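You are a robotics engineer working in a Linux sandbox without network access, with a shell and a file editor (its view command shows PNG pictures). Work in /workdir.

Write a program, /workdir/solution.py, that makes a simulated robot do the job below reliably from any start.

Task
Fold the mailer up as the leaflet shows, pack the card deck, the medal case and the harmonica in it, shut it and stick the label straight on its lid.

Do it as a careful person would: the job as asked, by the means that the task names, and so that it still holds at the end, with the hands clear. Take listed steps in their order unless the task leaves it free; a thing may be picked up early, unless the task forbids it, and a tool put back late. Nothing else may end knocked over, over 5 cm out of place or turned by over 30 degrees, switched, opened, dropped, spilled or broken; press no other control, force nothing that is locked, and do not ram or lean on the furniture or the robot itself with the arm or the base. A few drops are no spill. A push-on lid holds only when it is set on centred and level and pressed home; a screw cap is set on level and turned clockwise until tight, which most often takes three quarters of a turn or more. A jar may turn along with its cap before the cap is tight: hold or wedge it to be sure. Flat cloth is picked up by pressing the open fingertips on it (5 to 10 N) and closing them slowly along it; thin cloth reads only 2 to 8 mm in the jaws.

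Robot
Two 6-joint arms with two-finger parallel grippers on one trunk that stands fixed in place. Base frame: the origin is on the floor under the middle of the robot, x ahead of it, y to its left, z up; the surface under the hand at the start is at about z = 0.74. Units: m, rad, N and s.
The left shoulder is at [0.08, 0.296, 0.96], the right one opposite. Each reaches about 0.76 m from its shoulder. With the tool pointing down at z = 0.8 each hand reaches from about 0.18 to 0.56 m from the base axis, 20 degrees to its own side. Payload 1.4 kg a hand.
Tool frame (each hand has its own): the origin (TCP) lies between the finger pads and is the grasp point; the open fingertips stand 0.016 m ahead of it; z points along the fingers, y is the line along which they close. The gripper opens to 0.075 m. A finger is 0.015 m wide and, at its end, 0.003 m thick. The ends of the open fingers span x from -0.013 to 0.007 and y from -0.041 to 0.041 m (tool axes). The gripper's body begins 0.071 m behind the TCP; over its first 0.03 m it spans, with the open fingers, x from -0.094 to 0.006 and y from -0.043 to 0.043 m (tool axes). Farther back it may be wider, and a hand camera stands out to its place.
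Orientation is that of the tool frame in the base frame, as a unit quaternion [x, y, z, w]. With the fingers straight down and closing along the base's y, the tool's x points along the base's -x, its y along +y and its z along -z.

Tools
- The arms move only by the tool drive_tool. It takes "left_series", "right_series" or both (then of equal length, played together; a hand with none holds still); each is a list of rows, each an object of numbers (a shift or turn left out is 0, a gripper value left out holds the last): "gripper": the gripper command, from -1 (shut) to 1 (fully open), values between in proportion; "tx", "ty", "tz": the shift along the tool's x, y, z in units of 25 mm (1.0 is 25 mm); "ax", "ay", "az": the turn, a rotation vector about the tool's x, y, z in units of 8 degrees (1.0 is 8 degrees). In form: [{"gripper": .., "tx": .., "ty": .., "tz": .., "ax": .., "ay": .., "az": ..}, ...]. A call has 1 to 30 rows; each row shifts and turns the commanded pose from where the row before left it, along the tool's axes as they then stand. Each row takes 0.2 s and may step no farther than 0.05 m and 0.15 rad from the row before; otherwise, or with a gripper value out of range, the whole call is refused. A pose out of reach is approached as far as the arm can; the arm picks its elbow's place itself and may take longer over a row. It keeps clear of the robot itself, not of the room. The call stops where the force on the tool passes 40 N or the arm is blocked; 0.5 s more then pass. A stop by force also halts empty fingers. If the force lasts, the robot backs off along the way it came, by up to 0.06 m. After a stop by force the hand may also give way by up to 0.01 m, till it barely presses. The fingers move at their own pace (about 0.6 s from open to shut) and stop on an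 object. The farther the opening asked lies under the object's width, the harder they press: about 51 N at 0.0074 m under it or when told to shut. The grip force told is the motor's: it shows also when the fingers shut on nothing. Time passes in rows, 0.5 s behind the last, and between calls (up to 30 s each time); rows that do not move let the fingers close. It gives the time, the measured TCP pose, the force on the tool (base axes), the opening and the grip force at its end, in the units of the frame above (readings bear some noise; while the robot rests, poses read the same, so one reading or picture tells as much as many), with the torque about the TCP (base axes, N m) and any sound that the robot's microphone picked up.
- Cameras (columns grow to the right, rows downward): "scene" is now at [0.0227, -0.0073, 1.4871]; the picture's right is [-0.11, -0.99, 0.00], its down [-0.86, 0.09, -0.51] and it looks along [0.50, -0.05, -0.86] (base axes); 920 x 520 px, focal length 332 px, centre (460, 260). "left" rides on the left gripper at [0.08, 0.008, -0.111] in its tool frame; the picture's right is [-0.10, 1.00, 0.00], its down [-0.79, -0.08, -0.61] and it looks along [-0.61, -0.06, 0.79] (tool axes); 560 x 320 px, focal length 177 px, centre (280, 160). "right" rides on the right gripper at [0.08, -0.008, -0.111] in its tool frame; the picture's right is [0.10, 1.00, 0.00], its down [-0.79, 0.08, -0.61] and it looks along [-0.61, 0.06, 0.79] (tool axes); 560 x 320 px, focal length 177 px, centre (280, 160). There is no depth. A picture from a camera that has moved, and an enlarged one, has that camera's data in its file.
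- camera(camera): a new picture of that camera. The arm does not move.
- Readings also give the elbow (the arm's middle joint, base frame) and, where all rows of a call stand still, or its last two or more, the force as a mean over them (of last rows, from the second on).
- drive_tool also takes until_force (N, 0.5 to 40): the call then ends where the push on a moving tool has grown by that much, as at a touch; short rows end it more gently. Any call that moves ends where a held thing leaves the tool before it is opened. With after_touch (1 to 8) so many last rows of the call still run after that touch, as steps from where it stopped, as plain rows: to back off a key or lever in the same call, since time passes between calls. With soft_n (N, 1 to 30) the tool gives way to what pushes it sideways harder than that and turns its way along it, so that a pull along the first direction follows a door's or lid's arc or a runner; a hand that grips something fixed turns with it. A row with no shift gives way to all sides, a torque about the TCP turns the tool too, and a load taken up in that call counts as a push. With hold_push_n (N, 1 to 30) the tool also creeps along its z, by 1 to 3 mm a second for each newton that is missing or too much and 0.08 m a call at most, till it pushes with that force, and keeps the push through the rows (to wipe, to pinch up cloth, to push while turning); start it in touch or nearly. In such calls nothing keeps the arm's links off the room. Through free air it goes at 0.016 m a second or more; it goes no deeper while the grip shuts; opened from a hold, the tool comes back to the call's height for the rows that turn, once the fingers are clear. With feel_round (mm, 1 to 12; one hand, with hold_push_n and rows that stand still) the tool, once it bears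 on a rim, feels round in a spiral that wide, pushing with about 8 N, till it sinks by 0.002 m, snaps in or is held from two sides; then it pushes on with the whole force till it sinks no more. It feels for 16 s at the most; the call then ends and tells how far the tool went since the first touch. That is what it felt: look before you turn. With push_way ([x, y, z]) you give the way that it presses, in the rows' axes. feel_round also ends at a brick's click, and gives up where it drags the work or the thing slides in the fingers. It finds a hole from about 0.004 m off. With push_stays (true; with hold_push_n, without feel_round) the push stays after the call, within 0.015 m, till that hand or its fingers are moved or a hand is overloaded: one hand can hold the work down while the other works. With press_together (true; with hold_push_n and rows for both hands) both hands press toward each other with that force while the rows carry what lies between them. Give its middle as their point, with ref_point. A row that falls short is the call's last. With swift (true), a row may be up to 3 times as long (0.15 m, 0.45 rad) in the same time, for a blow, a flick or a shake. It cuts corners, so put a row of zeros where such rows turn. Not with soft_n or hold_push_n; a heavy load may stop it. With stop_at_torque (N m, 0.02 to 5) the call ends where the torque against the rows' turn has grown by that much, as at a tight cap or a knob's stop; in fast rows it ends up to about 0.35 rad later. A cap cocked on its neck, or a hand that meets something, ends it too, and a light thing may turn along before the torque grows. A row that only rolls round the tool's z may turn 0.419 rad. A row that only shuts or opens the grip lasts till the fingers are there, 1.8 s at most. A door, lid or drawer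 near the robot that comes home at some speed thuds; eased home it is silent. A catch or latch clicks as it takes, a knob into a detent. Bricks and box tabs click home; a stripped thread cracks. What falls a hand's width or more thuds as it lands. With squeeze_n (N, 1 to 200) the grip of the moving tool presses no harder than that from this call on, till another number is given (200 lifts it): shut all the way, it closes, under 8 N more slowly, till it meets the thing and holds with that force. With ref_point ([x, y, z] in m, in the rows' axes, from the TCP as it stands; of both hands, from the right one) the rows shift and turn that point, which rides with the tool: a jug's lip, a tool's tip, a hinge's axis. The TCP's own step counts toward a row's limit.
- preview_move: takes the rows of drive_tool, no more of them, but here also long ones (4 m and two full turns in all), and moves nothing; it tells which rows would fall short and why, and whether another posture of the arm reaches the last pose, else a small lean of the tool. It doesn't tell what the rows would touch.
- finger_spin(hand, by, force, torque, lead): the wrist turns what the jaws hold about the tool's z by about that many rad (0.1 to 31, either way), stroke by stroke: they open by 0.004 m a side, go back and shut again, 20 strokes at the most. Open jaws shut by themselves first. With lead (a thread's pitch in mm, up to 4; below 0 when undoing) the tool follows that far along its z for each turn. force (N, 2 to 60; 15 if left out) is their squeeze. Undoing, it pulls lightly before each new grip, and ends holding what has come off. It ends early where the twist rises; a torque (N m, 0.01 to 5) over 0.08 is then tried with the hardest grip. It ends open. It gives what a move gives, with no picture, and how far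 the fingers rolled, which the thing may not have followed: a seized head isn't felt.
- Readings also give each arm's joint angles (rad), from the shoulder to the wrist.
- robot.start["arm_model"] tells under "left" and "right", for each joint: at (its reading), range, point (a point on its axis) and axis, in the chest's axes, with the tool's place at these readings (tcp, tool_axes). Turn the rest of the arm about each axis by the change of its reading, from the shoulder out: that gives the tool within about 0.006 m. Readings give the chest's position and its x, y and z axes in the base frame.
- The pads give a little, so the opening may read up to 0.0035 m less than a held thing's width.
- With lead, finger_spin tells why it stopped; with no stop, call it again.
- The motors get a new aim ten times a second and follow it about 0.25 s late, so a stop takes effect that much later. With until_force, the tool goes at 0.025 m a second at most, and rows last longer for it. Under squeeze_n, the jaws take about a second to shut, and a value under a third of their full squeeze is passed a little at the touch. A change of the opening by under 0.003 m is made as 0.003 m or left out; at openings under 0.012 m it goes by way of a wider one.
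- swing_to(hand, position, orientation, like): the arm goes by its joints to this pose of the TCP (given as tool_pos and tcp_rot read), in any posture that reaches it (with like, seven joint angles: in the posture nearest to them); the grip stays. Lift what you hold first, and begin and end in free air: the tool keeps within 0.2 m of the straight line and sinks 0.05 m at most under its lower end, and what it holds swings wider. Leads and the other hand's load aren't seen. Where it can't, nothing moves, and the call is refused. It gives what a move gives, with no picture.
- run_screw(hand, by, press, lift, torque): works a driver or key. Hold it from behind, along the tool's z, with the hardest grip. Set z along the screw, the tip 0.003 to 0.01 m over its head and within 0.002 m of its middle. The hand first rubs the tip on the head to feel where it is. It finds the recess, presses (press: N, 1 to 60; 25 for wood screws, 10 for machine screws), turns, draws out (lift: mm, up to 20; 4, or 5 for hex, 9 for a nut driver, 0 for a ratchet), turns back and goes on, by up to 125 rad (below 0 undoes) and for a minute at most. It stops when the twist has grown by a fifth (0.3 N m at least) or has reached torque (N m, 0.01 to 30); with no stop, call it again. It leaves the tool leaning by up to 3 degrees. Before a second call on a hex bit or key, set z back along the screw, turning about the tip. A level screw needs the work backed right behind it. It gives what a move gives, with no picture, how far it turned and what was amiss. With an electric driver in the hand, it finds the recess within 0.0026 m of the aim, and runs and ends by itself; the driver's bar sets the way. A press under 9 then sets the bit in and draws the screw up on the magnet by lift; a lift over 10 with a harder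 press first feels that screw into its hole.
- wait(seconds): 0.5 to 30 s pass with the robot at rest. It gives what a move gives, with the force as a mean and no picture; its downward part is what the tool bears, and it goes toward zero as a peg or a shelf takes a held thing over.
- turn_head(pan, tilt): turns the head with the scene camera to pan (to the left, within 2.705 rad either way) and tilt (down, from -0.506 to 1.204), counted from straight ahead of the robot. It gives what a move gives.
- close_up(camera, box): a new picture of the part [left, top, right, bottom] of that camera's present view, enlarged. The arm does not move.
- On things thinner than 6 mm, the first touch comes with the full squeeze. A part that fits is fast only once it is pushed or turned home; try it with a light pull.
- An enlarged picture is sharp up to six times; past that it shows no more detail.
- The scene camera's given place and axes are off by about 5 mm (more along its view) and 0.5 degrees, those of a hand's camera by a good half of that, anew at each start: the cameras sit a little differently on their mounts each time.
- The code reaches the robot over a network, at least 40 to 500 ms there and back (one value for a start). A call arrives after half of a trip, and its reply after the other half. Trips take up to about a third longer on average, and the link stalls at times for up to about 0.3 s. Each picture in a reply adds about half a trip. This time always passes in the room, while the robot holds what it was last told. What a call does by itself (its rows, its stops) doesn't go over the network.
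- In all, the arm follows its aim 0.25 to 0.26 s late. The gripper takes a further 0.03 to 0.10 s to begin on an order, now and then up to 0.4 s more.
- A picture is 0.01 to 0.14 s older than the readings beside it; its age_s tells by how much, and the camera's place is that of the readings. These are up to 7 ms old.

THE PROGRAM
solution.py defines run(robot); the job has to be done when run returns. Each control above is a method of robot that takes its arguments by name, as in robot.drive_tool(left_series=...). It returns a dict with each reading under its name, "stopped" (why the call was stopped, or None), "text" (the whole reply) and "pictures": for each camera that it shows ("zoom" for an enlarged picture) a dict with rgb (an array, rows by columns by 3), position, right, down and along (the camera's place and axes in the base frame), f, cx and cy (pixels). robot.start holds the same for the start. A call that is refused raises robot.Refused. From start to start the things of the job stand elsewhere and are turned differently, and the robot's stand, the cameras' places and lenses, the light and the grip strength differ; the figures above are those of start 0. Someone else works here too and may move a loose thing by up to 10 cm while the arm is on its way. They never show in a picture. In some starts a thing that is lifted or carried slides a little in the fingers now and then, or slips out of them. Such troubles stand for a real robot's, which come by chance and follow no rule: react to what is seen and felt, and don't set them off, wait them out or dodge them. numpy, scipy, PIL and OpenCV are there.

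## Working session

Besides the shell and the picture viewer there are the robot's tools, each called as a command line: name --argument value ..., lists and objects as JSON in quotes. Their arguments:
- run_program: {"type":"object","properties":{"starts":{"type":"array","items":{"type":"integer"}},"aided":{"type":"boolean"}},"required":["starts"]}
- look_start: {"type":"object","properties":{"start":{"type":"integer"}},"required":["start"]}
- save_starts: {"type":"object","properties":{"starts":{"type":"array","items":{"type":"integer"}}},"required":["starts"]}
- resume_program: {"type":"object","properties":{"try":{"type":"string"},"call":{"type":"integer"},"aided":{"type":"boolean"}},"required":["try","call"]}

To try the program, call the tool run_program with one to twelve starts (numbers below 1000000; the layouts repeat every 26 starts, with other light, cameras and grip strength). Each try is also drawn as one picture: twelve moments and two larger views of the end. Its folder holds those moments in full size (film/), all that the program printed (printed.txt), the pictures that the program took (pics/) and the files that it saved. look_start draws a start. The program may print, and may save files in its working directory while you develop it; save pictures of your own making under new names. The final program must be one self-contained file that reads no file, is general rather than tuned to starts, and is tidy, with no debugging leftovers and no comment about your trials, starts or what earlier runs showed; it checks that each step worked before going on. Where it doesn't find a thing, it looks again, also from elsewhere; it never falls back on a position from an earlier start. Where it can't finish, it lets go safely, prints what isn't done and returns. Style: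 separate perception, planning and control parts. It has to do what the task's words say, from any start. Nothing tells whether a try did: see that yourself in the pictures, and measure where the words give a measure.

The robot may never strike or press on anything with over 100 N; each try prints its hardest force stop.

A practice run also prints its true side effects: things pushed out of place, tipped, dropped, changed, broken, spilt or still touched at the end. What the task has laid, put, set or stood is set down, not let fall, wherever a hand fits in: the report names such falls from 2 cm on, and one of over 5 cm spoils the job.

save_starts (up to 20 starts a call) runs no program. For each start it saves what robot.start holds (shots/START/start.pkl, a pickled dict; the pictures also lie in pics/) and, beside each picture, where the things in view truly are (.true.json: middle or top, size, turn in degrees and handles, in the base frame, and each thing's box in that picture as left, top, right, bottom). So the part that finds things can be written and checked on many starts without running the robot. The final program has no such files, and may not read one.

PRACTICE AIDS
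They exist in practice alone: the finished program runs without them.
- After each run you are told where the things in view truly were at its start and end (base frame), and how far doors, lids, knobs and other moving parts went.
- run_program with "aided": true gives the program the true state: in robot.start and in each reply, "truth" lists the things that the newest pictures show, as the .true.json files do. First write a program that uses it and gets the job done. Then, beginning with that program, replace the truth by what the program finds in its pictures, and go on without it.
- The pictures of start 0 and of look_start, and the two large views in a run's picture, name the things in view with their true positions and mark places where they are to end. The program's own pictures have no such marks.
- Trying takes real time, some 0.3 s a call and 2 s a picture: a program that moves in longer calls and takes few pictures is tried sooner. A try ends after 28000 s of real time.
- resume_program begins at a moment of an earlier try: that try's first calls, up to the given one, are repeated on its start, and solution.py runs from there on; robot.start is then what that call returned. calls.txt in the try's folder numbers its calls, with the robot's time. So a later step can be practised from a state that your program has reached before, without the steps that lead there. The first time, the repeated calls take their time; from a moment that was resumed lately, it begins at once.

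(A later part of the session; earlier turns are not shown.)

```bash
cd /workdir; ls; wc -l src/* exp/* dev/*.py
```

```text
dev
exp
pics
runs
shots
solution.py
src
start0
    66 src/a_geo.py
   160 src/b_arm.py
   120 src/c_mailer.py
   210 src/e_plan.py
   153 src/f_control.py
    24 exp/back1.py
    35 exp/back2.py
    31 exp/back3.py
    13 exp/creep.py
    10 exp/ear1.py
    20 exp/flick1.py
    16 exp/flick2.py
    18 exp/flick3.py
    20 exp/front1.py
    14 exp/lid1.py
    56 exp/p2.py
    43 exp/p3.py
    39 exp/p4.py
     2 exp/pack1.py
   363 exp/prim.py
     9 exp/right1.py
     8 exp/right2.py
    14 exp/right3.py
     5 exp/side1.py
    12 exp/side2.py
     5 exp/walls0.py
    10 exp/walls1.py
    16 exp/walls2.py
    10 dev/armm.py
    12 dev/base0.py
    64 dev/cal0.py
    29 dev/cal1.py
     1 dev/cal12.py
     1 dev/cal12n.py
    46 dev/cal2.py
    25 dev/cal3.py
    34 dev/cal4.py
    18 dev/cal5.py
    52 dev/ctl0.py
    57 dev/ctl1.py
    52 dev/ctl2.py
    23 dev/dry.py
    27 dev/e1.py
    26 dev/e2.py
    32 dev/e3.py
    27 dev/fake.py
   125 dev/h.py
    44 dev/kin.py
    21 dev/lay.py
     7 dev/lib.py
    58 dev/p1.py
    15 dev/q1.py
     8 dev/q2.py
    12 dev/sheet.py
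    39 dev/sph.py
    23 dev/t.py
    29 dev/u.py
  2409 total
```

```bash
cd /workdir; cat src/a_geo.py src/b_arm.py src/c_mailer.py
```

```text
import numpy as np
import cv2
from scipy.ndimage import map_coordinates
from scipy.optimize import least_squares
from scipy.spatial.transform import Rotation

# ======================================================================
# Geometry
# ======================================================================

EX, EY, EZ = np.eye(3)
SIDES = ("left", "right")
TABLE_Z = 0.74


def unit(v):
    v = np.asarray(v, float)
    return v / np.maximum(np.linalg.norm(v, axis=-1, keepdims=True), 1e-12)


def dot(a, b):
    return np.sum(a * b, axis=-1)


def rotation(vector):
    """Rotation matrix of a rotation vector (rad); also for a stack of them."""
    return Rotation.from_rotvec(vector).as_matrix()


def rotation_vector(matrix):
    return Rotation.from_matrix(matrix).as_rotvec()


def turned(axis, degrees):
    """Matrix of a turn about a unit axis."""
    x, y, z = axis
    cross = np.array([[0, -z, y], [z, 0, -x], [-y, x, 0]], float)
    angle = np.radians(degrees)
    return np.eye(3) + np.sin(angle) * cross + (1 - np.cos(angle)) * cross @ cross


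def frame(axes=np.eye(3), origin=(0, 0, 0)):
    """Homogeneous transform; axes and origin may be stacks."""
    axes, origin = np.asarray(axes, float), np.asarray(origin, float)
    result = np.zeros(np.broadcast_shapes(axes.shape[:-2], origin.shape[:-1]) + (4, 4))
    result[..., :3, :3] = axes
    result[..., :3, 3] = origin
    result[..., 3, 3] = 1
    return result


def inverse(T):
    axes = np.swapaxes(T[..., :3, :3], -1, -2)
    return frame(axes, -(axes @ T[..., :3, 3:])[..., 0])


def place(T, points):
    """Points given in the frame T, in the frame that T is given in."""
    points = np.asarray(points, float)
    if points.ndim == 1:
        return T[..., :3, :3] @ points + T[..., :3, 3]
    return points @ np.swapaxes(T[..., :3, :3], -1, -2) + T[..., None, :3, 3]


def wrap(degrees, period=360):
    return (degrees + period / 2) % period - period / 2


# ======================================================================
# Model of an arm
# ======================================================================

UPPER_ARM, FOREARM, FOREARM_OFFSET, WRIST_LINK = 0.264, 0.245, 0.060, 0.074
SHOULDER_OFFSET = 0.020
TCP_FROM_WRIST = np.array([0.044, 0.0, 0.1664])
USED_JOINTS = [0, 1, 3, 4, 5, 6]
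LINK_MASSES = (1.47, 0.98, 0.47, 0.40, 0.60)
JOINT_STIFFNESS = np.array([80.0, 80.0, 80.0, 10.0, 10.0, 10.0])
JOINT_LAG = np.array([0.0025, 0.005, 0.003, 0.002, 0.004, 0.0035])
TIP = np.array([0.001, 0.0, 0.016])
WIDE_OPEN = 0.075

# Spread of an arm's errors: joint zeros, tilt and shift of its foot, shift and turn of its camera, sag.
ERROR_SPREAD = np.repeat([0.04, 0.04, 0.012, 0.005, 0.003, 0.005, 0.003, 0.003], 3)


def capsule_spheres(capsules):
    """Rows (link, x, y, z, radius) that fill capsules given as (link, end, end, radius)."""
    rows = []
    for link, a, b, radius in capsules:
        count = int(np.ceil(np.linalg.norm(np.subtract(a, b)) / max(radius, 0.008))) + 1
        rows += [(link, *centre, radius) for centre in np.linspace(a, b, count)]
    return np.array(rows)


BODY_SPHERES = capsule_spheres(
    [(5, (x, -0.029, -0.086), (x, 0.029, -0.086), 0.018) for x in (-0.078, -0.055, -0.033, -0.010)]
    + [(5, (-0.01, 0, -0.115), (0.07, 0, -0.118), 0.010), (5, (0.087, 0, -0.12), (0.087, 0, -0.12), 0.021),
       (4, (0, 0, 0), (0, 0, 0.06), 0.034), (3, (-0.04, 0, 0.074), (-0.066, 0, 0.074), 0.039),
       (3, (-0.04, 0, 0.03), (-0.05, 0, 0.06), 0.027), (3, (0, -0.02, 0), (0, 0.02, 0), 0.034),
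       (2, (-0.055, 0, 0.02), (-0.06, 0, 0.22), 0.037), (2, (0, -0.02, 0), (0, 0.02, 0), 0.042),
       (1, (0, 0, 0.12), (0, 0, 0.24), 0.04)])

# A finger is a wedge: by height z, the far end of its slanted edge and its half thickness.
FINGER_SPHERES = capsule_spheres(
    [(5, (0.006 - r, r, z), (far + r, r, z), r) for z, far, r in (
        (0.0145, -0.005, 0.0015), (0.008, -0.012, 0.0025), (0.0, -0.020, 0.0037), (-0.01, -0.030, 0.0052),
        (-0.021, -0.041, 0.0068), (-0.034, -0.054, 0.0087), (-0.047, -0.073, 0.0105), (-0.06, -0.094, 0.0125))])
NO_LOAD = np.zeros((0, 5))


class Arm:
    """Kinematics of one arm. Joint angles and poses may be stacks."""

    def __init__(self, start, side):
        self.side = side
        model = start["arm_model"][side]
        self.limits = np.array(model["range"])[USED_JOINTS]
        points = np.array(model["point"]) + start["chest position"]
        self.base = np.array([points[0][0], points[0][1], points[1][2]])
        self.errors = np.zeros(len(ERROR_SPREAD))
        self.load = NO_LOAD

    def links(self, q):
        """Frames of the turret, upper arm, forearm, wrist link, wrist and tool."""
        q = np.asarray(q, float)
        zero = np.zeros_like(q[..., 0])
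        out = np.stack([np.cos(q[..., 0]), -np.sin(q[..., 0]), zero], -1)
        across = np.stack([np.sin(q[..., 0]), np.cos(q[..., 0]), zero], -1)

        def pitched(angle):
            c, s = np.cos(angle)[..., None], np.sin(angle)[..., None]
            return out * c - EZ * s, out * s + EZ * c

        def axes(x, y, z):
            return np.stack([x, y, z], -1)

        x2, z2 = pitched(q[..., 1])
        x3, z3 = pitched(q[..., 1] + q[..., 2])
        x4, z4 = pitched(q[..., 1] + q[..., 2] + q[..., 3])
        shoulder = self.base + SHOULDER_OFFSET * out
        elbow = shoulder + UPPER_ARM * z2
        knuckle = elbow + FOREARM * z3 - FOREARM_OFFSET * x3
        wrist = knuckle + WRIST_LINK * z4
        c5, s5, c6, s6 = (f(q[..., j, None]) for j in (4, 5) for f in (np.cos, np.sin))
        z5, y5 = z4 * s5 - across * c5, across * s5 + z4 * c5
        tool = axes(x4 * c6 - y5 * s6, x4 * s6 + y5 * c6, z5)
        all_axes = [axes(out, across, EZ + 0 * out), axes(x2, across, z2), axes(x3, across, z3),
                    axes(x4, across, z4), axes(x4, y5, z5), tool]
        origins = [self.base + 0 * out, shoulder, elbow, knuckle, wrist, wrist + tool @ TCP_FROM_WRIST]
        return frame(np.stack(all_axes, -3), np.stack(origins, -2))

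    def tool(self, q):
        return self.links(q)[..., 5, :, :]

    def solve(self, T):
        """Joint angles for tool poses, and how far inside its limits the arm then is (rad)."""
        x, z = T[..., :3, 0], T[..., :3, 2]
        wrist = T[..., :3, 3] - T[..., :3, :3] @ TCP_FROM_WRIST - self.base
        q1 = -np.arctan2(wrist[..., 1], wrist[..., 0])
        out = np.stack([np.cos(q1), -np.sin(q1), 0 * q1], -1)
        across = np.stack([np.sin(q1), np.cos(q1), 0 * q1], -1)
        pitch = np.arctan2(dot(z, out), z[..., 2]) % (2 * np.pi)
        q5 = np.arccos(np.clip(-dot(z, across), -1, 1))
        x4 = out * np.cos(pitch)[..., None] - EZ * np.sin(pitch)[..., None]
        q6 = np.arctan2(-dot(x, np.cross(z, x4)), dot(x, x4))
        r = dot(wrist, out) - SHOULDER_OFFSET - WRIST_LINK * np.sin(pitch)
        h = wrist[..., 2] - WRIST_LINK * np.cos(pitch)
        lower = np.hypot(FOREARM, FOREARM_OFFSET)
        cosine = (r * r + h * h - UPPER_ARM ** 2 - lower ** 2) / (2 * UPPER_ARM * lower)
        bend = np.arccos(np.clip(cosine, -1, 1))
        q2 = np.arctan2(r, h) - np.arctan2(lower * np.sin(bend), UPPER_ARM + lower * np.cos(bend))
        q3 = bend + np.arctan2(FOREARM_OFFSET, FOREARM)
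        q = np.stack([q1, q2, q3, pitch - q2 - q3, q5, q6], -1)
        slack = np.minimum(q - self.limits[:, 0], self.limits[:, 1] - q).min(-1)
        return q, np.minimum(slack, (0.985 - cosine) * 2)

    def jacobian(self, q, point=(0, 0, 0)):
        """Rates of a tool point's place and of the tool's turn, by joint."""
        L = self.links(q)
        axes = np.stack([-L[..., 0, :3, 2], L[..., 1, :3, 1], L[..., 2, :3, 1], L[..., 3, :3, 1],
                         -L[..., 4, :3, 0], -L[..., 5, :3, 2]], -2)
        arms = place(L[..., 5, :, :], point)[..., None, :] - L[..., :3, 3][..., [0, 1, 2, 3, 4, 4], :]
        return np.swapaxes(np.concatenate([np.cross(axes, arms), axes], -1), -1, -2)

    def weight_torques(self, q):
        """Torque of the arm's own weight on each joint (N m)."""
        L = self.links(q)
        origins = L[..., :3, 3]
        centres = [(origins[..., 1, :] + origins[..., 2, :]) / 2, (origins[..., 2, :] + origins[..., 3, :]) / 2,
                   (origins[..., 3, :] + origins[..., 4, :]) / 2, origins[..., 4, :],
                   place(L[..., 5, :, :], [-0.04, 0, -0.1])]
        axes = [L[..., 1, :3, 1], L[..., 2, :3, 1], L[..., 3, :3, 1], -L[..., 4, :3, 0], -L[..., 5, :3, 2]]
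        torques = np.zeros(np.shape(q))
        for j, pivot in enumerate((1, 2, 3, 4, 4)):
            for mass, centre in zip(LINK_MASSES[j:], centres[j:]):
                lever = centre - origins[..., pivot, :]
                torques[..., j + 1] += 9.81 * mass * dot(np.cross(lever, -EZ), axes[j])
        return torques

    def mount(self, errors):
        """How the arm's foot truly stands, against where it is said to stand."""
        tilt = rotation(errors[6:9])
        return frame(tilt, self.base + errors[9:12] - tilt @ self.base)

    def true_links(self, q, errors=None):
        errors = self.errors if errors is None else errors
        bent = q + errors[:6] + errors[18:24] * self.weight_torques(q)
        return self.mount(errors) @ self.links(bent)

    def true_tool(self, q, errors=None):
        return self.true_links(q, errors)[..., 5, :, :]

    def reach(self, T):
        """Motor angles that truly bring the tool to T, and the slack to the limits."""
        bent, stretch = self.solve(inverse(self.mount(self.errors)) @ T)
        q = bent - self.errors[:6] - self.errors[18:24] * self.weight_torques(bent)
        stretch = np.minimum(stretch, self.solve(self.tool(q))[1])
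        return q, stretch

    def spheres(self, q, opening):
        """Centres and radii of spheres that cover the arm; the fingers' come first."""
        fingers = np.concatenate([(FINGER_SPHERES + [0, 0, opening / 2, 0, 0]) * [1, 1, s, 1, 1] for s in (1, -1)])
        table = np.concatenate([fingers, BODY_SPHERES, self.load])
        L = self.true_links(q)[..., table[:, 0].astype(int), :, :]
        return (L[..., :3, :3] @ table[:, 1:4, None])[..., 0] + L[..., :3, 3], table[:, 4]


# ======================================================================
# Model of the mailer and of the room
# ======================================================================

CARD = 0.003
SIGN = {"left": -1, "right": 1}
OTHER = {"left": "right", "right": "left"}


class Panel:
    """A convex piece of the blank, in the flat blank's axes: x right, y toward the lid, z up."""

    def __init__(self, corners, parent=None, hinge=(0, 0), outward=(1, 0)):
        corners = np.array(corners, float)
        if cv2.contourArea(corners.astype(np.float32), oriented=True) < 0:
            corners = corners[::-1]
        self.corners = np.c_[corners, np.zeros(len(corners))]
        self.normals = unit(np.cross(np.roll(self.corners, -1, 0) - self.corners, EZ))
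        self.parent = parent
        self.hinge = np.array([*hinge, 0.0])
        self.outward = np.array([*outward, 0.0])
        self.axis = np.cross(self.outward, EZ)

    def outside(self, points):
        """How far points lie outside the outline, seen along the panel's normal."""
        return (points @ self.normals.T - dot(self.corners, self.normals)).max(-1)


def blank_panels():
    def both_ways(half):
        return half + [(-x, y) for x, y in half[::-1]]

    panels = {
        "base": Panel(both_ways([(0.0983, -0.059), (0.0983, 0.059)])),
        "front wall": Panel(both_ways([(0.095, -0.1315), (0.095, -0.059)]), "base", (0, -0.059), (0, -1)),
        "back wall": Panel(both_ways([(0.095, 0.059), (0.095, 0.132)]), "base", (0, 0.059), (0, 1)),
        "lid": Panel(both_ways([(0.0868, 0.132), (0.0868, 0.2469)]), "back wall", (0, 0.132), (0, 1)),
        "tuck flap": Panel(both_ways([(0.0822, 0.2469), (0.0822, 0.2935), (0.0763, 0.3076), (0.0622, 0.3135)]),
                           "lid", (0, 0.2469), (0, 1))}
    ear = [(0.095, 0.0625), (0.146, 0.0625), (0.149, 0.0655), (0.149, 0.115), (0.123, 0.128), (0.095, 0.130)]
    wing = [(0.0868, 0.1335), (0.105, 0.137), (0.120, 0.146), (0.136, 0.163), (0.150, 0.183), (0.150, 0.2175),
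            (0.0868, 0.240)]

    def strip(near, far, near_half, far_half):
        return [(near, -near_half), (far, -far_half), (far, far_half), (near, near_half)]

    for side, s in SIGN.items():
        for name, corners, parent, hinge in (
                ("front ear", [(x, -y) for x, y in ear], "front wall", 0.095),
                ("back ear", ear, "back wall", 0.095),
                ("lid wing", wing, "lid", 0.0868),
                ("outer wall", strip(0.0983, 0.1713, 0.0605, 0.0605), "base", 0.0983),
                ("wall top", strip(0.1713, 0.1782, 0.0565, 0.0565), side + " outer wall", 0.1713),
                ("inner wall", strip(0.1782, 0.2487, 0.0565, 0.054), side + " wall top", 0.1782)):
            panels[f"{side} {name}"] = Panel([(s * x, y) for x, y in corners], parent, (s * hinge, 0), (s, 0))
    return panels


PANELS = blank_panels()
CREASES = [name for name in PANELS if name != "base"]


class Mailer:
    """Where the mailer lies and how far each crease is folded (degrees)."""

    def __init__(self, x, y, yaw, angles=None):
        self.x, self.y, self.yaw = x, y, yaw
        self.angles = dict(angles or dict.fromkeys(CREASES, 0.0))
        self.pose = frame(turned(EZ, yaw), (x, y, TABLE_Z + CARD / 2))

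    def folded(self, angles):
        return Mailer(self.x, self.y, self.yaw, {**self.angles, **angles})

    def moved(self, x, y, yaw):
        return Mailer(x, y, yaw, self.angles)

    def frames(self):
        """For each panel, the transform from the flat blank's axes to the room."""
        frames = {"base": self.pose}
        for name in CREASES:
            panel = PANELS[name]
            fold = turned(panel.axis, self.angles[name])
            frames[name] = frames[panel.parent] @ frame(fold, panel.hinge - fold @ panel.hinge)
        return frames

    def point(self, x, y, z):
        return place(self.pose, [x, y, z])

    def way(self, x, y, z):
        return self.pose[:3, :3] @ unit([x, y, z])

    def distance(self, points, skip=()):
        """Distance of points from the card."""
        nearest = np.full(points.shape[:-1], np.inf)
        for name, T in self.frames().items():
            if name not in skip:
                local = (points - T[:3, 3]) @ T[:3, :3]
                across = np.abs(local[..., 2]) - CARD / 2
                along = PANELS[name].outside(local)
                gap = np.hypot(np.maximum(across, 0), np.maximum(along, 0)) + np.minimum(np.maximum(across, along), 0)
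                nearest = np.minimum(nearest, gap)
        return nearest


class Block:
    """An upright box: an item, the feeder, the leaflet's stand, the robot's platform."""

    def __init__(self, centre, yaw, size):
        self.centre, self.yaw, self.size = np.array(centre, float), yaw, np.array(size, float)
        self.pose = frame(turned(EZ, yaw), self.centre)

    def distance(self, points):
        beyond = np.abs((points - self.centre) @ self.pose[:3, :3]) - self.size / 2
        return np.linalg.norm(np.maximum(beyond, 0), axis=-1) + np.minimum(beyond.max(-1), 0)


PLATFORM = Block((-0.05, 0, 0.885), 0, (0.41, 0.84, 0.045))
TRUNK = Block((-0.03, 0, 1.1), 0, (0.18, 0.14, 0.9))
```

```bash
cd /workdir; cat src/e_plan.py src/f_control.py
```

```text
# ======================================================================
# Planning
# ======================================================================

ARM_GAP = 0.02
FINGER_COUNT = 2 * len(FINGER_SPHERES)
BULKY = np.r_[0:FINGER_COUNT:3, FINGER_COUNT:FINGER_COUNT + len(BODY_SPHERES)]


def leaning(toward, degrees):
    """Straight down, leant by so many degrees toward a level direction."""
    return unit(toward) * np.sin(np.radians(degrees)) - EZ * np.cos(np.radians(degrees))


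def aimed(along, edge):
    """Tool axes: the fingers point along `along`, their straight edge (and the camera) faces `edge`."""
    z = unit(along)
    x = unit(edge - dot(edge, z)[..., None] * z)
    return np.stack([x, np.cross(z, x), z], -1)


def fingertip(axes, toward, opening):
    """The tool point at the end of the inner face of the finger that lies toward `toward`."""
    return TIP + EY * np.sign(axes[:, 1] @ toward) * opening / 2


class Waypoint:
    """A tool point brought to a place, with a jaw opening and a force that the tool is to exert there."""

    def __init__(self, axes, target, point=TIP, opening=None, force=(0, 0, 0)):
        self.axes, self.target, self.point = axes, np.array(target, float), np.array(point, float)
        self.opening, self.force = opening, np.array(force, float)

    @property
    def pose(self):
        return frame(self.axes, self.target - self.axes @ self.point)

    def but(self, shift=(0, 0, 0), **changes):
        values = {**vars(self), **changes}
        values["target"] = values["target"] + np.asarray(shift, float)
        return Waypoint(**values)

    def toward(self, other, share):
        turn = rotation_vector(self.axes.T @ other.axes)
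        begin = place(self.pose, other.point)
        opening = other.opening
        if opening is not None and self.opening is not None and self.opening > 0:
            opening = self.opening + (opening - self.opening) * share
        return Waypoint(self.axes @ rotation(turn * share), begin + (other.target - begin) * share, other.point,
                        opening, self.force + (other.force - self.force) * share)


class Room:
    """What the arms have to keep clear of."""

    def __init__(self, hands):
        self.hands = hands
        self.mailer = None
        self.blocks = {}

    def gaps(self, side, q, opening, mailer=None, skip=(), other=None):
        """Clearances of the fingers and of the rest of the arm, by obstacle, for stacks of joint angles."""
        centres, radii = self.hands[side].arm.spheres(q, opening)
        distances = {"table": centres[..., 2] - TABLE_Z}
        for name, block in {**self.blocks, "platform": PLATFORM, "trunk": TRUNK}.items():
            if name not in skip:
                distances[name] = block.distance(centres) - (ARM_GAP if block in (PLATFORM, TRUNK) else 0)
        mailer = mailer or self.mailer
        if mailer and "mailer" not in skip:
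            distances["mailer"] = mailer.distance(centres, skip)
        if "arm" not in skip:
            partner = self.hands[OTHER[side]]
            theirs, their_radii = partner.arm.spheres(*(other or (partner.q, partner.opening)))
            squares = dot(centres, centres)[..., None] + dot(theirs, theirs) - 2 * centres @ theirs.T
            distances["arm"] = (np.sqrt(np.maximum(squares, 0)) - their_radii).min(-1) - ARM_GAP
        return {name: ((d - radii)[..., :FINGER_COUNT].min(-1), (d - radii)[..., FINGER_COUNT:].min(-1))
                for name, d in distances.items()}

    def clearance(self, side, q, opening, **options):
        return np.min([np.minimum(*pair) for pair in self.gaps(side, q, opening, **options).values()], axis=0)

    def poke_margin(self, side, q, mailer, opening=0):
        """Clearance from things, where the very ends of the fingers may touch."""
        centres, radii = self.hands[side].arm.spheres(q, opening)
        allowance = np.zeros(len(radii))
        allowance[:FINGER_COUNT] = np.tile(np.interp(FINGER_SPHERES[:, 3], [-0.05, -0.01, 0.008], [0, 0.008, 0.03]), 2)
        distances = [centres[..., 2] - TABLE_Z, mailer.distance(centres)]
        distances += [block.distance(centres) for block in self.blocks.values()]
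        return (np.min(distances, axis=0) - radii + allowance).min(-1)

    def robot_margin(self, side, q, others=None, opening=0):
        """Clearance from the robot's own body and from postures of the other arm (its present one by default)."""
        partner = self.hands[OTHER[side]]
        centres, radii = self.hands[side].arm.spheres(q, opening)
        centres, radii = centres[..., BULKY, :], radii[BULKY]
        nearest = np.minimum(PLATFORM.distance(centres), TRUNK.distance(centres))
        for posture in partner.postures() if others is None else others:
            theirs, their_radii = (values[BULKY] for values in partner.arm.spheres(*posture))
            squares = dot(centres, centres)[..., None] + dot(theirs, theirs) - 2 * centres @ theirs.T
            nearest = np.minimum(nearest, (np.sqrt(np.maximum(squares, 0)) - their_radii).min(-1))
        return (nearest - radii).min(-1) - ARM_GAP

    def route(self, side, begin, end, opening, margin=0.02, skip=()):
        """Joint angles from begin to end between which straight lines keep clear, or None."""
        arm = self.hands[side].arm
        at_ends = self.clearance(side, np.array([begin, end]), opening, skip=skip)
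        tips = place(arm.tool(np.array([begin, end])), TIP)

        def is_free(a, b):
            q = np.linspace(a, b, int(np.abs(b - a).max() / 0.04) + 2)
            away = np.linalg.norm(place(arm.tool(q), TIP)[:, None] - tips, axis=-1)
            needed = np.minimum(margin, (at_ends - 0.002 + 0.2 * away).min(-1))
            return bool(np.all(self.clearance(side, q, opening, skip=skip) >= needed))

        def escapes(q):
            T = arm.tool(q)
            for shift in (0.06 * EZ, -0.06 * T[:3, 2], 0.12 * EZ, -0.12 * T[:3, 2], 0.06 * EZ - 0.06 * T[:3, 2]):
                angles, slack = arm.solve(frame(T[:3, :3], T[:3, 3] + shift))
                if slack > 0:
                    yield angles

        if is_free(begin, end):
            return [begin, end]
        trees = [[[q]] + [[q, via] for via in escapes(q) if is_free(q, via)] for q in (begin, end)]
        for first in trees[0]:
            for last in trees[1]:
                if is_free(first[-1], last[-1]):
                    return first + last[::-1]
        random = np.random.default_rng(0)
        for attempt in range(300):
            grown, facing = trees[attempt % 2], trees[1 - attempt % 2]
            via = grown[random.integers(len(grown))][-1] if attempt % 3 else (begin + end) / 2
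            via = via + random.normal(0, 0.25, 6) * [1, 1, 1, 1, 1, 2] + [0, -0.1, 0, 0, 0, 0]
            if arm.solve(arm.tool(via))[1] < 0.05 or np.any(via < arm.limits[:, 0]) or np.any(via > arm.limits[:, 1]):
                continue
            branch, partner = (min(tree, key=lambda b: np.abs(b[-1] - via).sum()) for tree in (grown, facing))
            if is_free(branch[-1], via):
                grown.append(branch + [via])
                if is_free(via, partner[-1]):
                    joined = grown[-1] + partner[::-1]
                    return joined[::-1] if attempt % 2 else joined
        return None


TIP_CORNERS = TIP + np.array([(x, y, 0) for x in (-0.005, 0.005) for y in (-0.003, 0.003)])
POKE_AXES = np.array([aimed(leaning(turned(EZ, way) @ EX, lean), turned(EZ, way + roll) @ EX)
                      for lean in (8, 20, 32, 44, 56, 68) for way in range(0, 360, 45 if lean < 10 else 20)
                      for roll in range(0, 360, 30)])


class Touch:
    """A spot that the shut fingertips press on, the way they press, the force and the mailer's shape meanwhile."""

    def __init__(self, spot, way, force, mailer):
        self.spot, self.way, self.force, self.mailer = spot, unit(way), np.array(force, float), mailer

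    def tool_points(self, axes):
        """The part of the tips that meets the spot first."""
        weights = np.exp((self.way @ axes) @ TIP_CORNERS.T / 0.0007)
        return weights @ TIP_CORNERS / weights.sum(-1, keepdims=True)

    def waypoint(self, axes):
        return Waypoint(axes, self.spot, self.tool_points(axes), 0, self.force)


def rate_pokes(room, side, touch, axes, others):
    """Joint angles and margins (m) for the tool axes that may serve for a touch."""
    arm = room.hands[side].arm
    axes = axes[axes[:, :, 2] @ touch.way > -0.15]
    q, slack = arm.reach(frame(axes, touch.spot - (axes @ touch.tool_points(axes)[..., None])[..., 0]))
    keep = slack > 0.08
    axes, q, slack = axes[keep], q[keep], slack[keep]
    give = touch.force @ arm.jacobian(q, TIP)[:, :3] / JOINT_STIFFNESS
    aims = q + give
    margin = np.minimum(np.minimum(slack, arm.solve(arm.tool(aims))[1]) * 0.08, (0.3 - np.abs(give).max(1)) * 0.2)
    for stage in range(3):
        keep = np.argsort(-margin)[:np.clip(np.sum(margin > 0.002), 40, None)]
        axes, q, aims, margin = axes[keep], q[keep], aims[keep], margin[keep]
        if stage == 0:
            margin = np.minimum(margin, room.poke_margin(side, q, touch.mailer))
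        elif stage == 1:
            for angles in (q, aims):
                margin = np.minimum(margin, room.robot_margin(side, angles, others))
    return axes, q, margin


def plan_pokes(room, side, touches, keys=6, others=None):
    """Waypoints for a row of touches, with the tool turned so that it keeps clear; and the least margin."""
    chosen = np.unique(np.linspace(0, len(touches) - 1, keys).round().astype(int))
    layers, costs, links = [], None, []
    for k in chosen:
        axes, q, margin = rate_pokes(room, side, touches[k], POKE_AXES, others)
        if len(q) == 0:
            return None, -np.inf
        own = np.exp(-margin / 0.007) + 0.01 * np.abs(q[:, 5]) + 0.03 * axes[:, 2, 2]
        if layers:
            total = costs[:, None] + 0.3 * np.sum((layers[-1][1][:, None] - q) ** 2, axis=-1)
            links.append(total.argmin(0))
            own = own + total.min(0)
        costs = own
        layers.append((axes, q, margin))
    picks = [costs.argmin()]
    for link in links[::-1]:
        picks.insert(0, link[picks[0]])
    key_q = np.array([layer[1][i] for layer, i in zip(layers, picks)])
    q = np.stack([np.interp(np.arange(len(touches)), chosen, column) for column in key_q.T], -1)
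    axes = room.hands[side].arm.true_tool(q)[:, :3, :3]
    return [t.waypoint(a) for t, a in zip(touches, axes)], min(layer[2][i] for layer, i in zip(layers, picks))


# ======================================================================
# Control
# ======================================================================

class Setback(Exception):
    """A step did not go as planned."""


class Hand:
    """One arm's model, what it was last told and what it last read."""

    def __init__(self, start, side):
        self.side = side
        self.arm = Arm(start, side)
        self.read(start)
        self.adopt_reading()

    def read(self, reply):
        axes = Rotation.from_quat(reply[self.side + "_tcp_rot"]).as_matrix()
        self.read_pose = frame(axes, reply[self.side + "_tool_pos"])
        self.q = self.arm.solve(self.read_pose)[0]
        self.opening = reply[self.side + "_width"]

    def adopt_reading(self):
        self.command = self.read_pose
        self.aim = self.q
        self.lead = np.zeros(6)
        self.goal = Waypoint(self.pose[:3, :3], place(self.pose, TIP), opening=self.opening)

    @property
    def pose(self):
        return self.arm.true_tool(self.q)

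    def postures(self):
        """Joint angles and opening, as they are and as they are commanded."""
        return [(self.q, self.opening), (self.arm.solve(self.command)[0], self.opening)]

    def miss(self):
        """From where the goal's tool point is to where it should be."""
        return self.goal.target - place(self.pose, self.goal.point)

    def force(self):
        """The force that the tool exerts, from how far the soft joints trail their command."""
        torques = JOINT_STIFFNESS * (self.arm.solve(self.command)[0] - self.q)
        J = self.arm.jacobian(self.q, self.goal.point)[:3]
        weights = 1 / (JOINT_STIFFNESS * JOINT_LAG)
        return np.linalg.lstsq(J.T * weights[:, None], torques * weights, rcond=None)[0]

    def motor_aims(self, waypoints):
        """Joint angles at the waypoints, and what is added to them to exert the waypoints' forces."""
        q, _ = self.arm.reach(np.array([w.pose for w in waypoints]))
        J = [self.arm.jacobian(angles, w.point)[:3] for angles, w in zip(q, waypoints)]
        return q, np.array([j.T @ w.force for j, w in zip(J, waypoints)]) / JOINT_STIFFNESS


class Controller:
    """Turns waypoints into rows for the robot."""

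    def __init__(self, robot):
        self.robot = robot
        self.hands = {side: Hand(robot.start, side) for side in SIDES}
        self.settings = {}

    def take(self, reply):
        for hand in self.hands.values():
            hand.read(reply)
        return reply

    def wait(self, seconds):
        self.take(self.robot.wait(seconds=seconds))

    def follow(self, pace=0.008, **paths):
        """Lead each named hand through its waypoints; `pace` is the longest step (m) in 0.2 s."""
        count = max(len(path) for path in paths.values())
        fine = {side: [] for side in paths}
        for i in range(count):
            legs = {}
            for side, path in paths.items():
                begin = fine[side][-1] if fine[side] else self.hands[side].goal
                legs[side] = (begin, path[min(i, len(path) - 1)])
            steps = max(self.steps_for(side, *leg, pace) for side, leg in legs.items())
            for side, (begin, end) in legs.items():
                fine[side] += [begin.toward(end, (k + 1) / steps) for k in range(steps)]
        self.play({side: (*self.hands[side].motor_aims(path), path) for side, path in fine.items()})

    def steps_for(self, side, begin, end, pace):
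        hand = self.hands[side]
        q, push = hand.motor_aims([begin, end])
        first, last = hand.arm.tool(q + push)
        length = np.linalg.norm(last[:3, 3] - first[:3, 3])
        turn = np.linalg.norm(rotation_vector(first[:3, :3].T @ last[:3, :3]))
        return max(1, int(np.ceil(max(length / pace, turn / min(0.12, 10 * pace)))))

    def play(self, plans):
        """Send joint aims (angles, additions for force, waypoints) to the robot, ahead by the joints' friction."""
        commands = {}
        for side, (q, push, path) in plans.items():
            hand = self.hands[side]
            commands[side] = []
            for angles, extra in zip(q, push):
                hand.lead = np.clip(hand.lead + 2 * (angles - hand.aim), -JOINT_LAG, JOINT_LAG)
                hand.aim = angles
                commands[side].append(hand.arm.tool(angles + extra + hand.lead))
        rows = {side: [] for side in plans}
        for i in range(len(next(iter(commands.values())))):
            steps = {side: inverse(self.hands[side].command) @ poses[i] for side, poses in commands.items()}
            parts = 1 + int(max(max(np.linalg.norm(d[:3, 3]) / 0.048, np.linalg.norm(rotation_vector(d[:3, :3])) / 0.145)
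                                for d in steps.values()))
            for side, step in steps.items():
                rows[side] += self.rows_for(step, parts, plans[side][2][i].opening)
                self.hands[side].command = commands[side][i]
        for side, (_, _, path) in plans.items():
            hand = self.hands[side]
            hand.goal = path[-1].but(opening=hand.goal.opening if path[-1].opening is None else path[-1].opening)
        for i in range(0, len(next(iter(rows.values()))), 30):
            series = {side + "_series": rows[side][i:i + 30] for side in rows}
            reply = self.take(self.robot.drive_tool(**series, **self.settings))
            self.settings = {}
            if reply["stopped"]:
                for side in rows:
                    self.hands[side].adopt_reading()
                raise Setback("a move was stopped: " + reply["stopped"])

    @staticmethod
    def rows_for(step, parts, opening):
        turn = rotation_vector(step[:3, :3]) / parts
        rows = []
        for k in range(parts):
            shift = rotation(-k * turn) @ step[:3, 3] / parts
            values = np.r_[shift / 0.025, np.degrees(turn) / 8]
            rows.append(dict(zip(("tx", "ty", "tz", "ax", "ay", "az"), map(float, values))))
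            if opening is not None:
                rows[-1]["gripper"] = float(np.clip(2 * opening / WIDE_OPEN - 1, -1, 1))
        return rows

    def move(self, side, *path, pace=0.008):
        self.follow(pace, **{side: list(path)})

    def glide(self, side, joints, end):
        """Go through free air along straight lines between joint angles, ending at the waypoint `end`."""
        q = [joints[0]]
        for a, b in zip(joints[:-1], joints[1:]):
            steps = int(np.ceil(np.abs((b - a) / [0.08, 0.08, 0.1, 0.14, 0.14, 0.14]).max() + 1e-9))
            q += list(np.linspace(a, b, steps + 1)[1:])
        q = np.array(q[1:])
        self.play({side: (q, 0 * q, [end] * len(q))})

    def grip(self, side, force):
        """Shut the jaws on a thing, pressing no harder than `force` (N)."""
        self.settings = {"squeeze_n": force}
        self.move(side, *[self.hands[side].goal.but(opening=0)] * 6)
```

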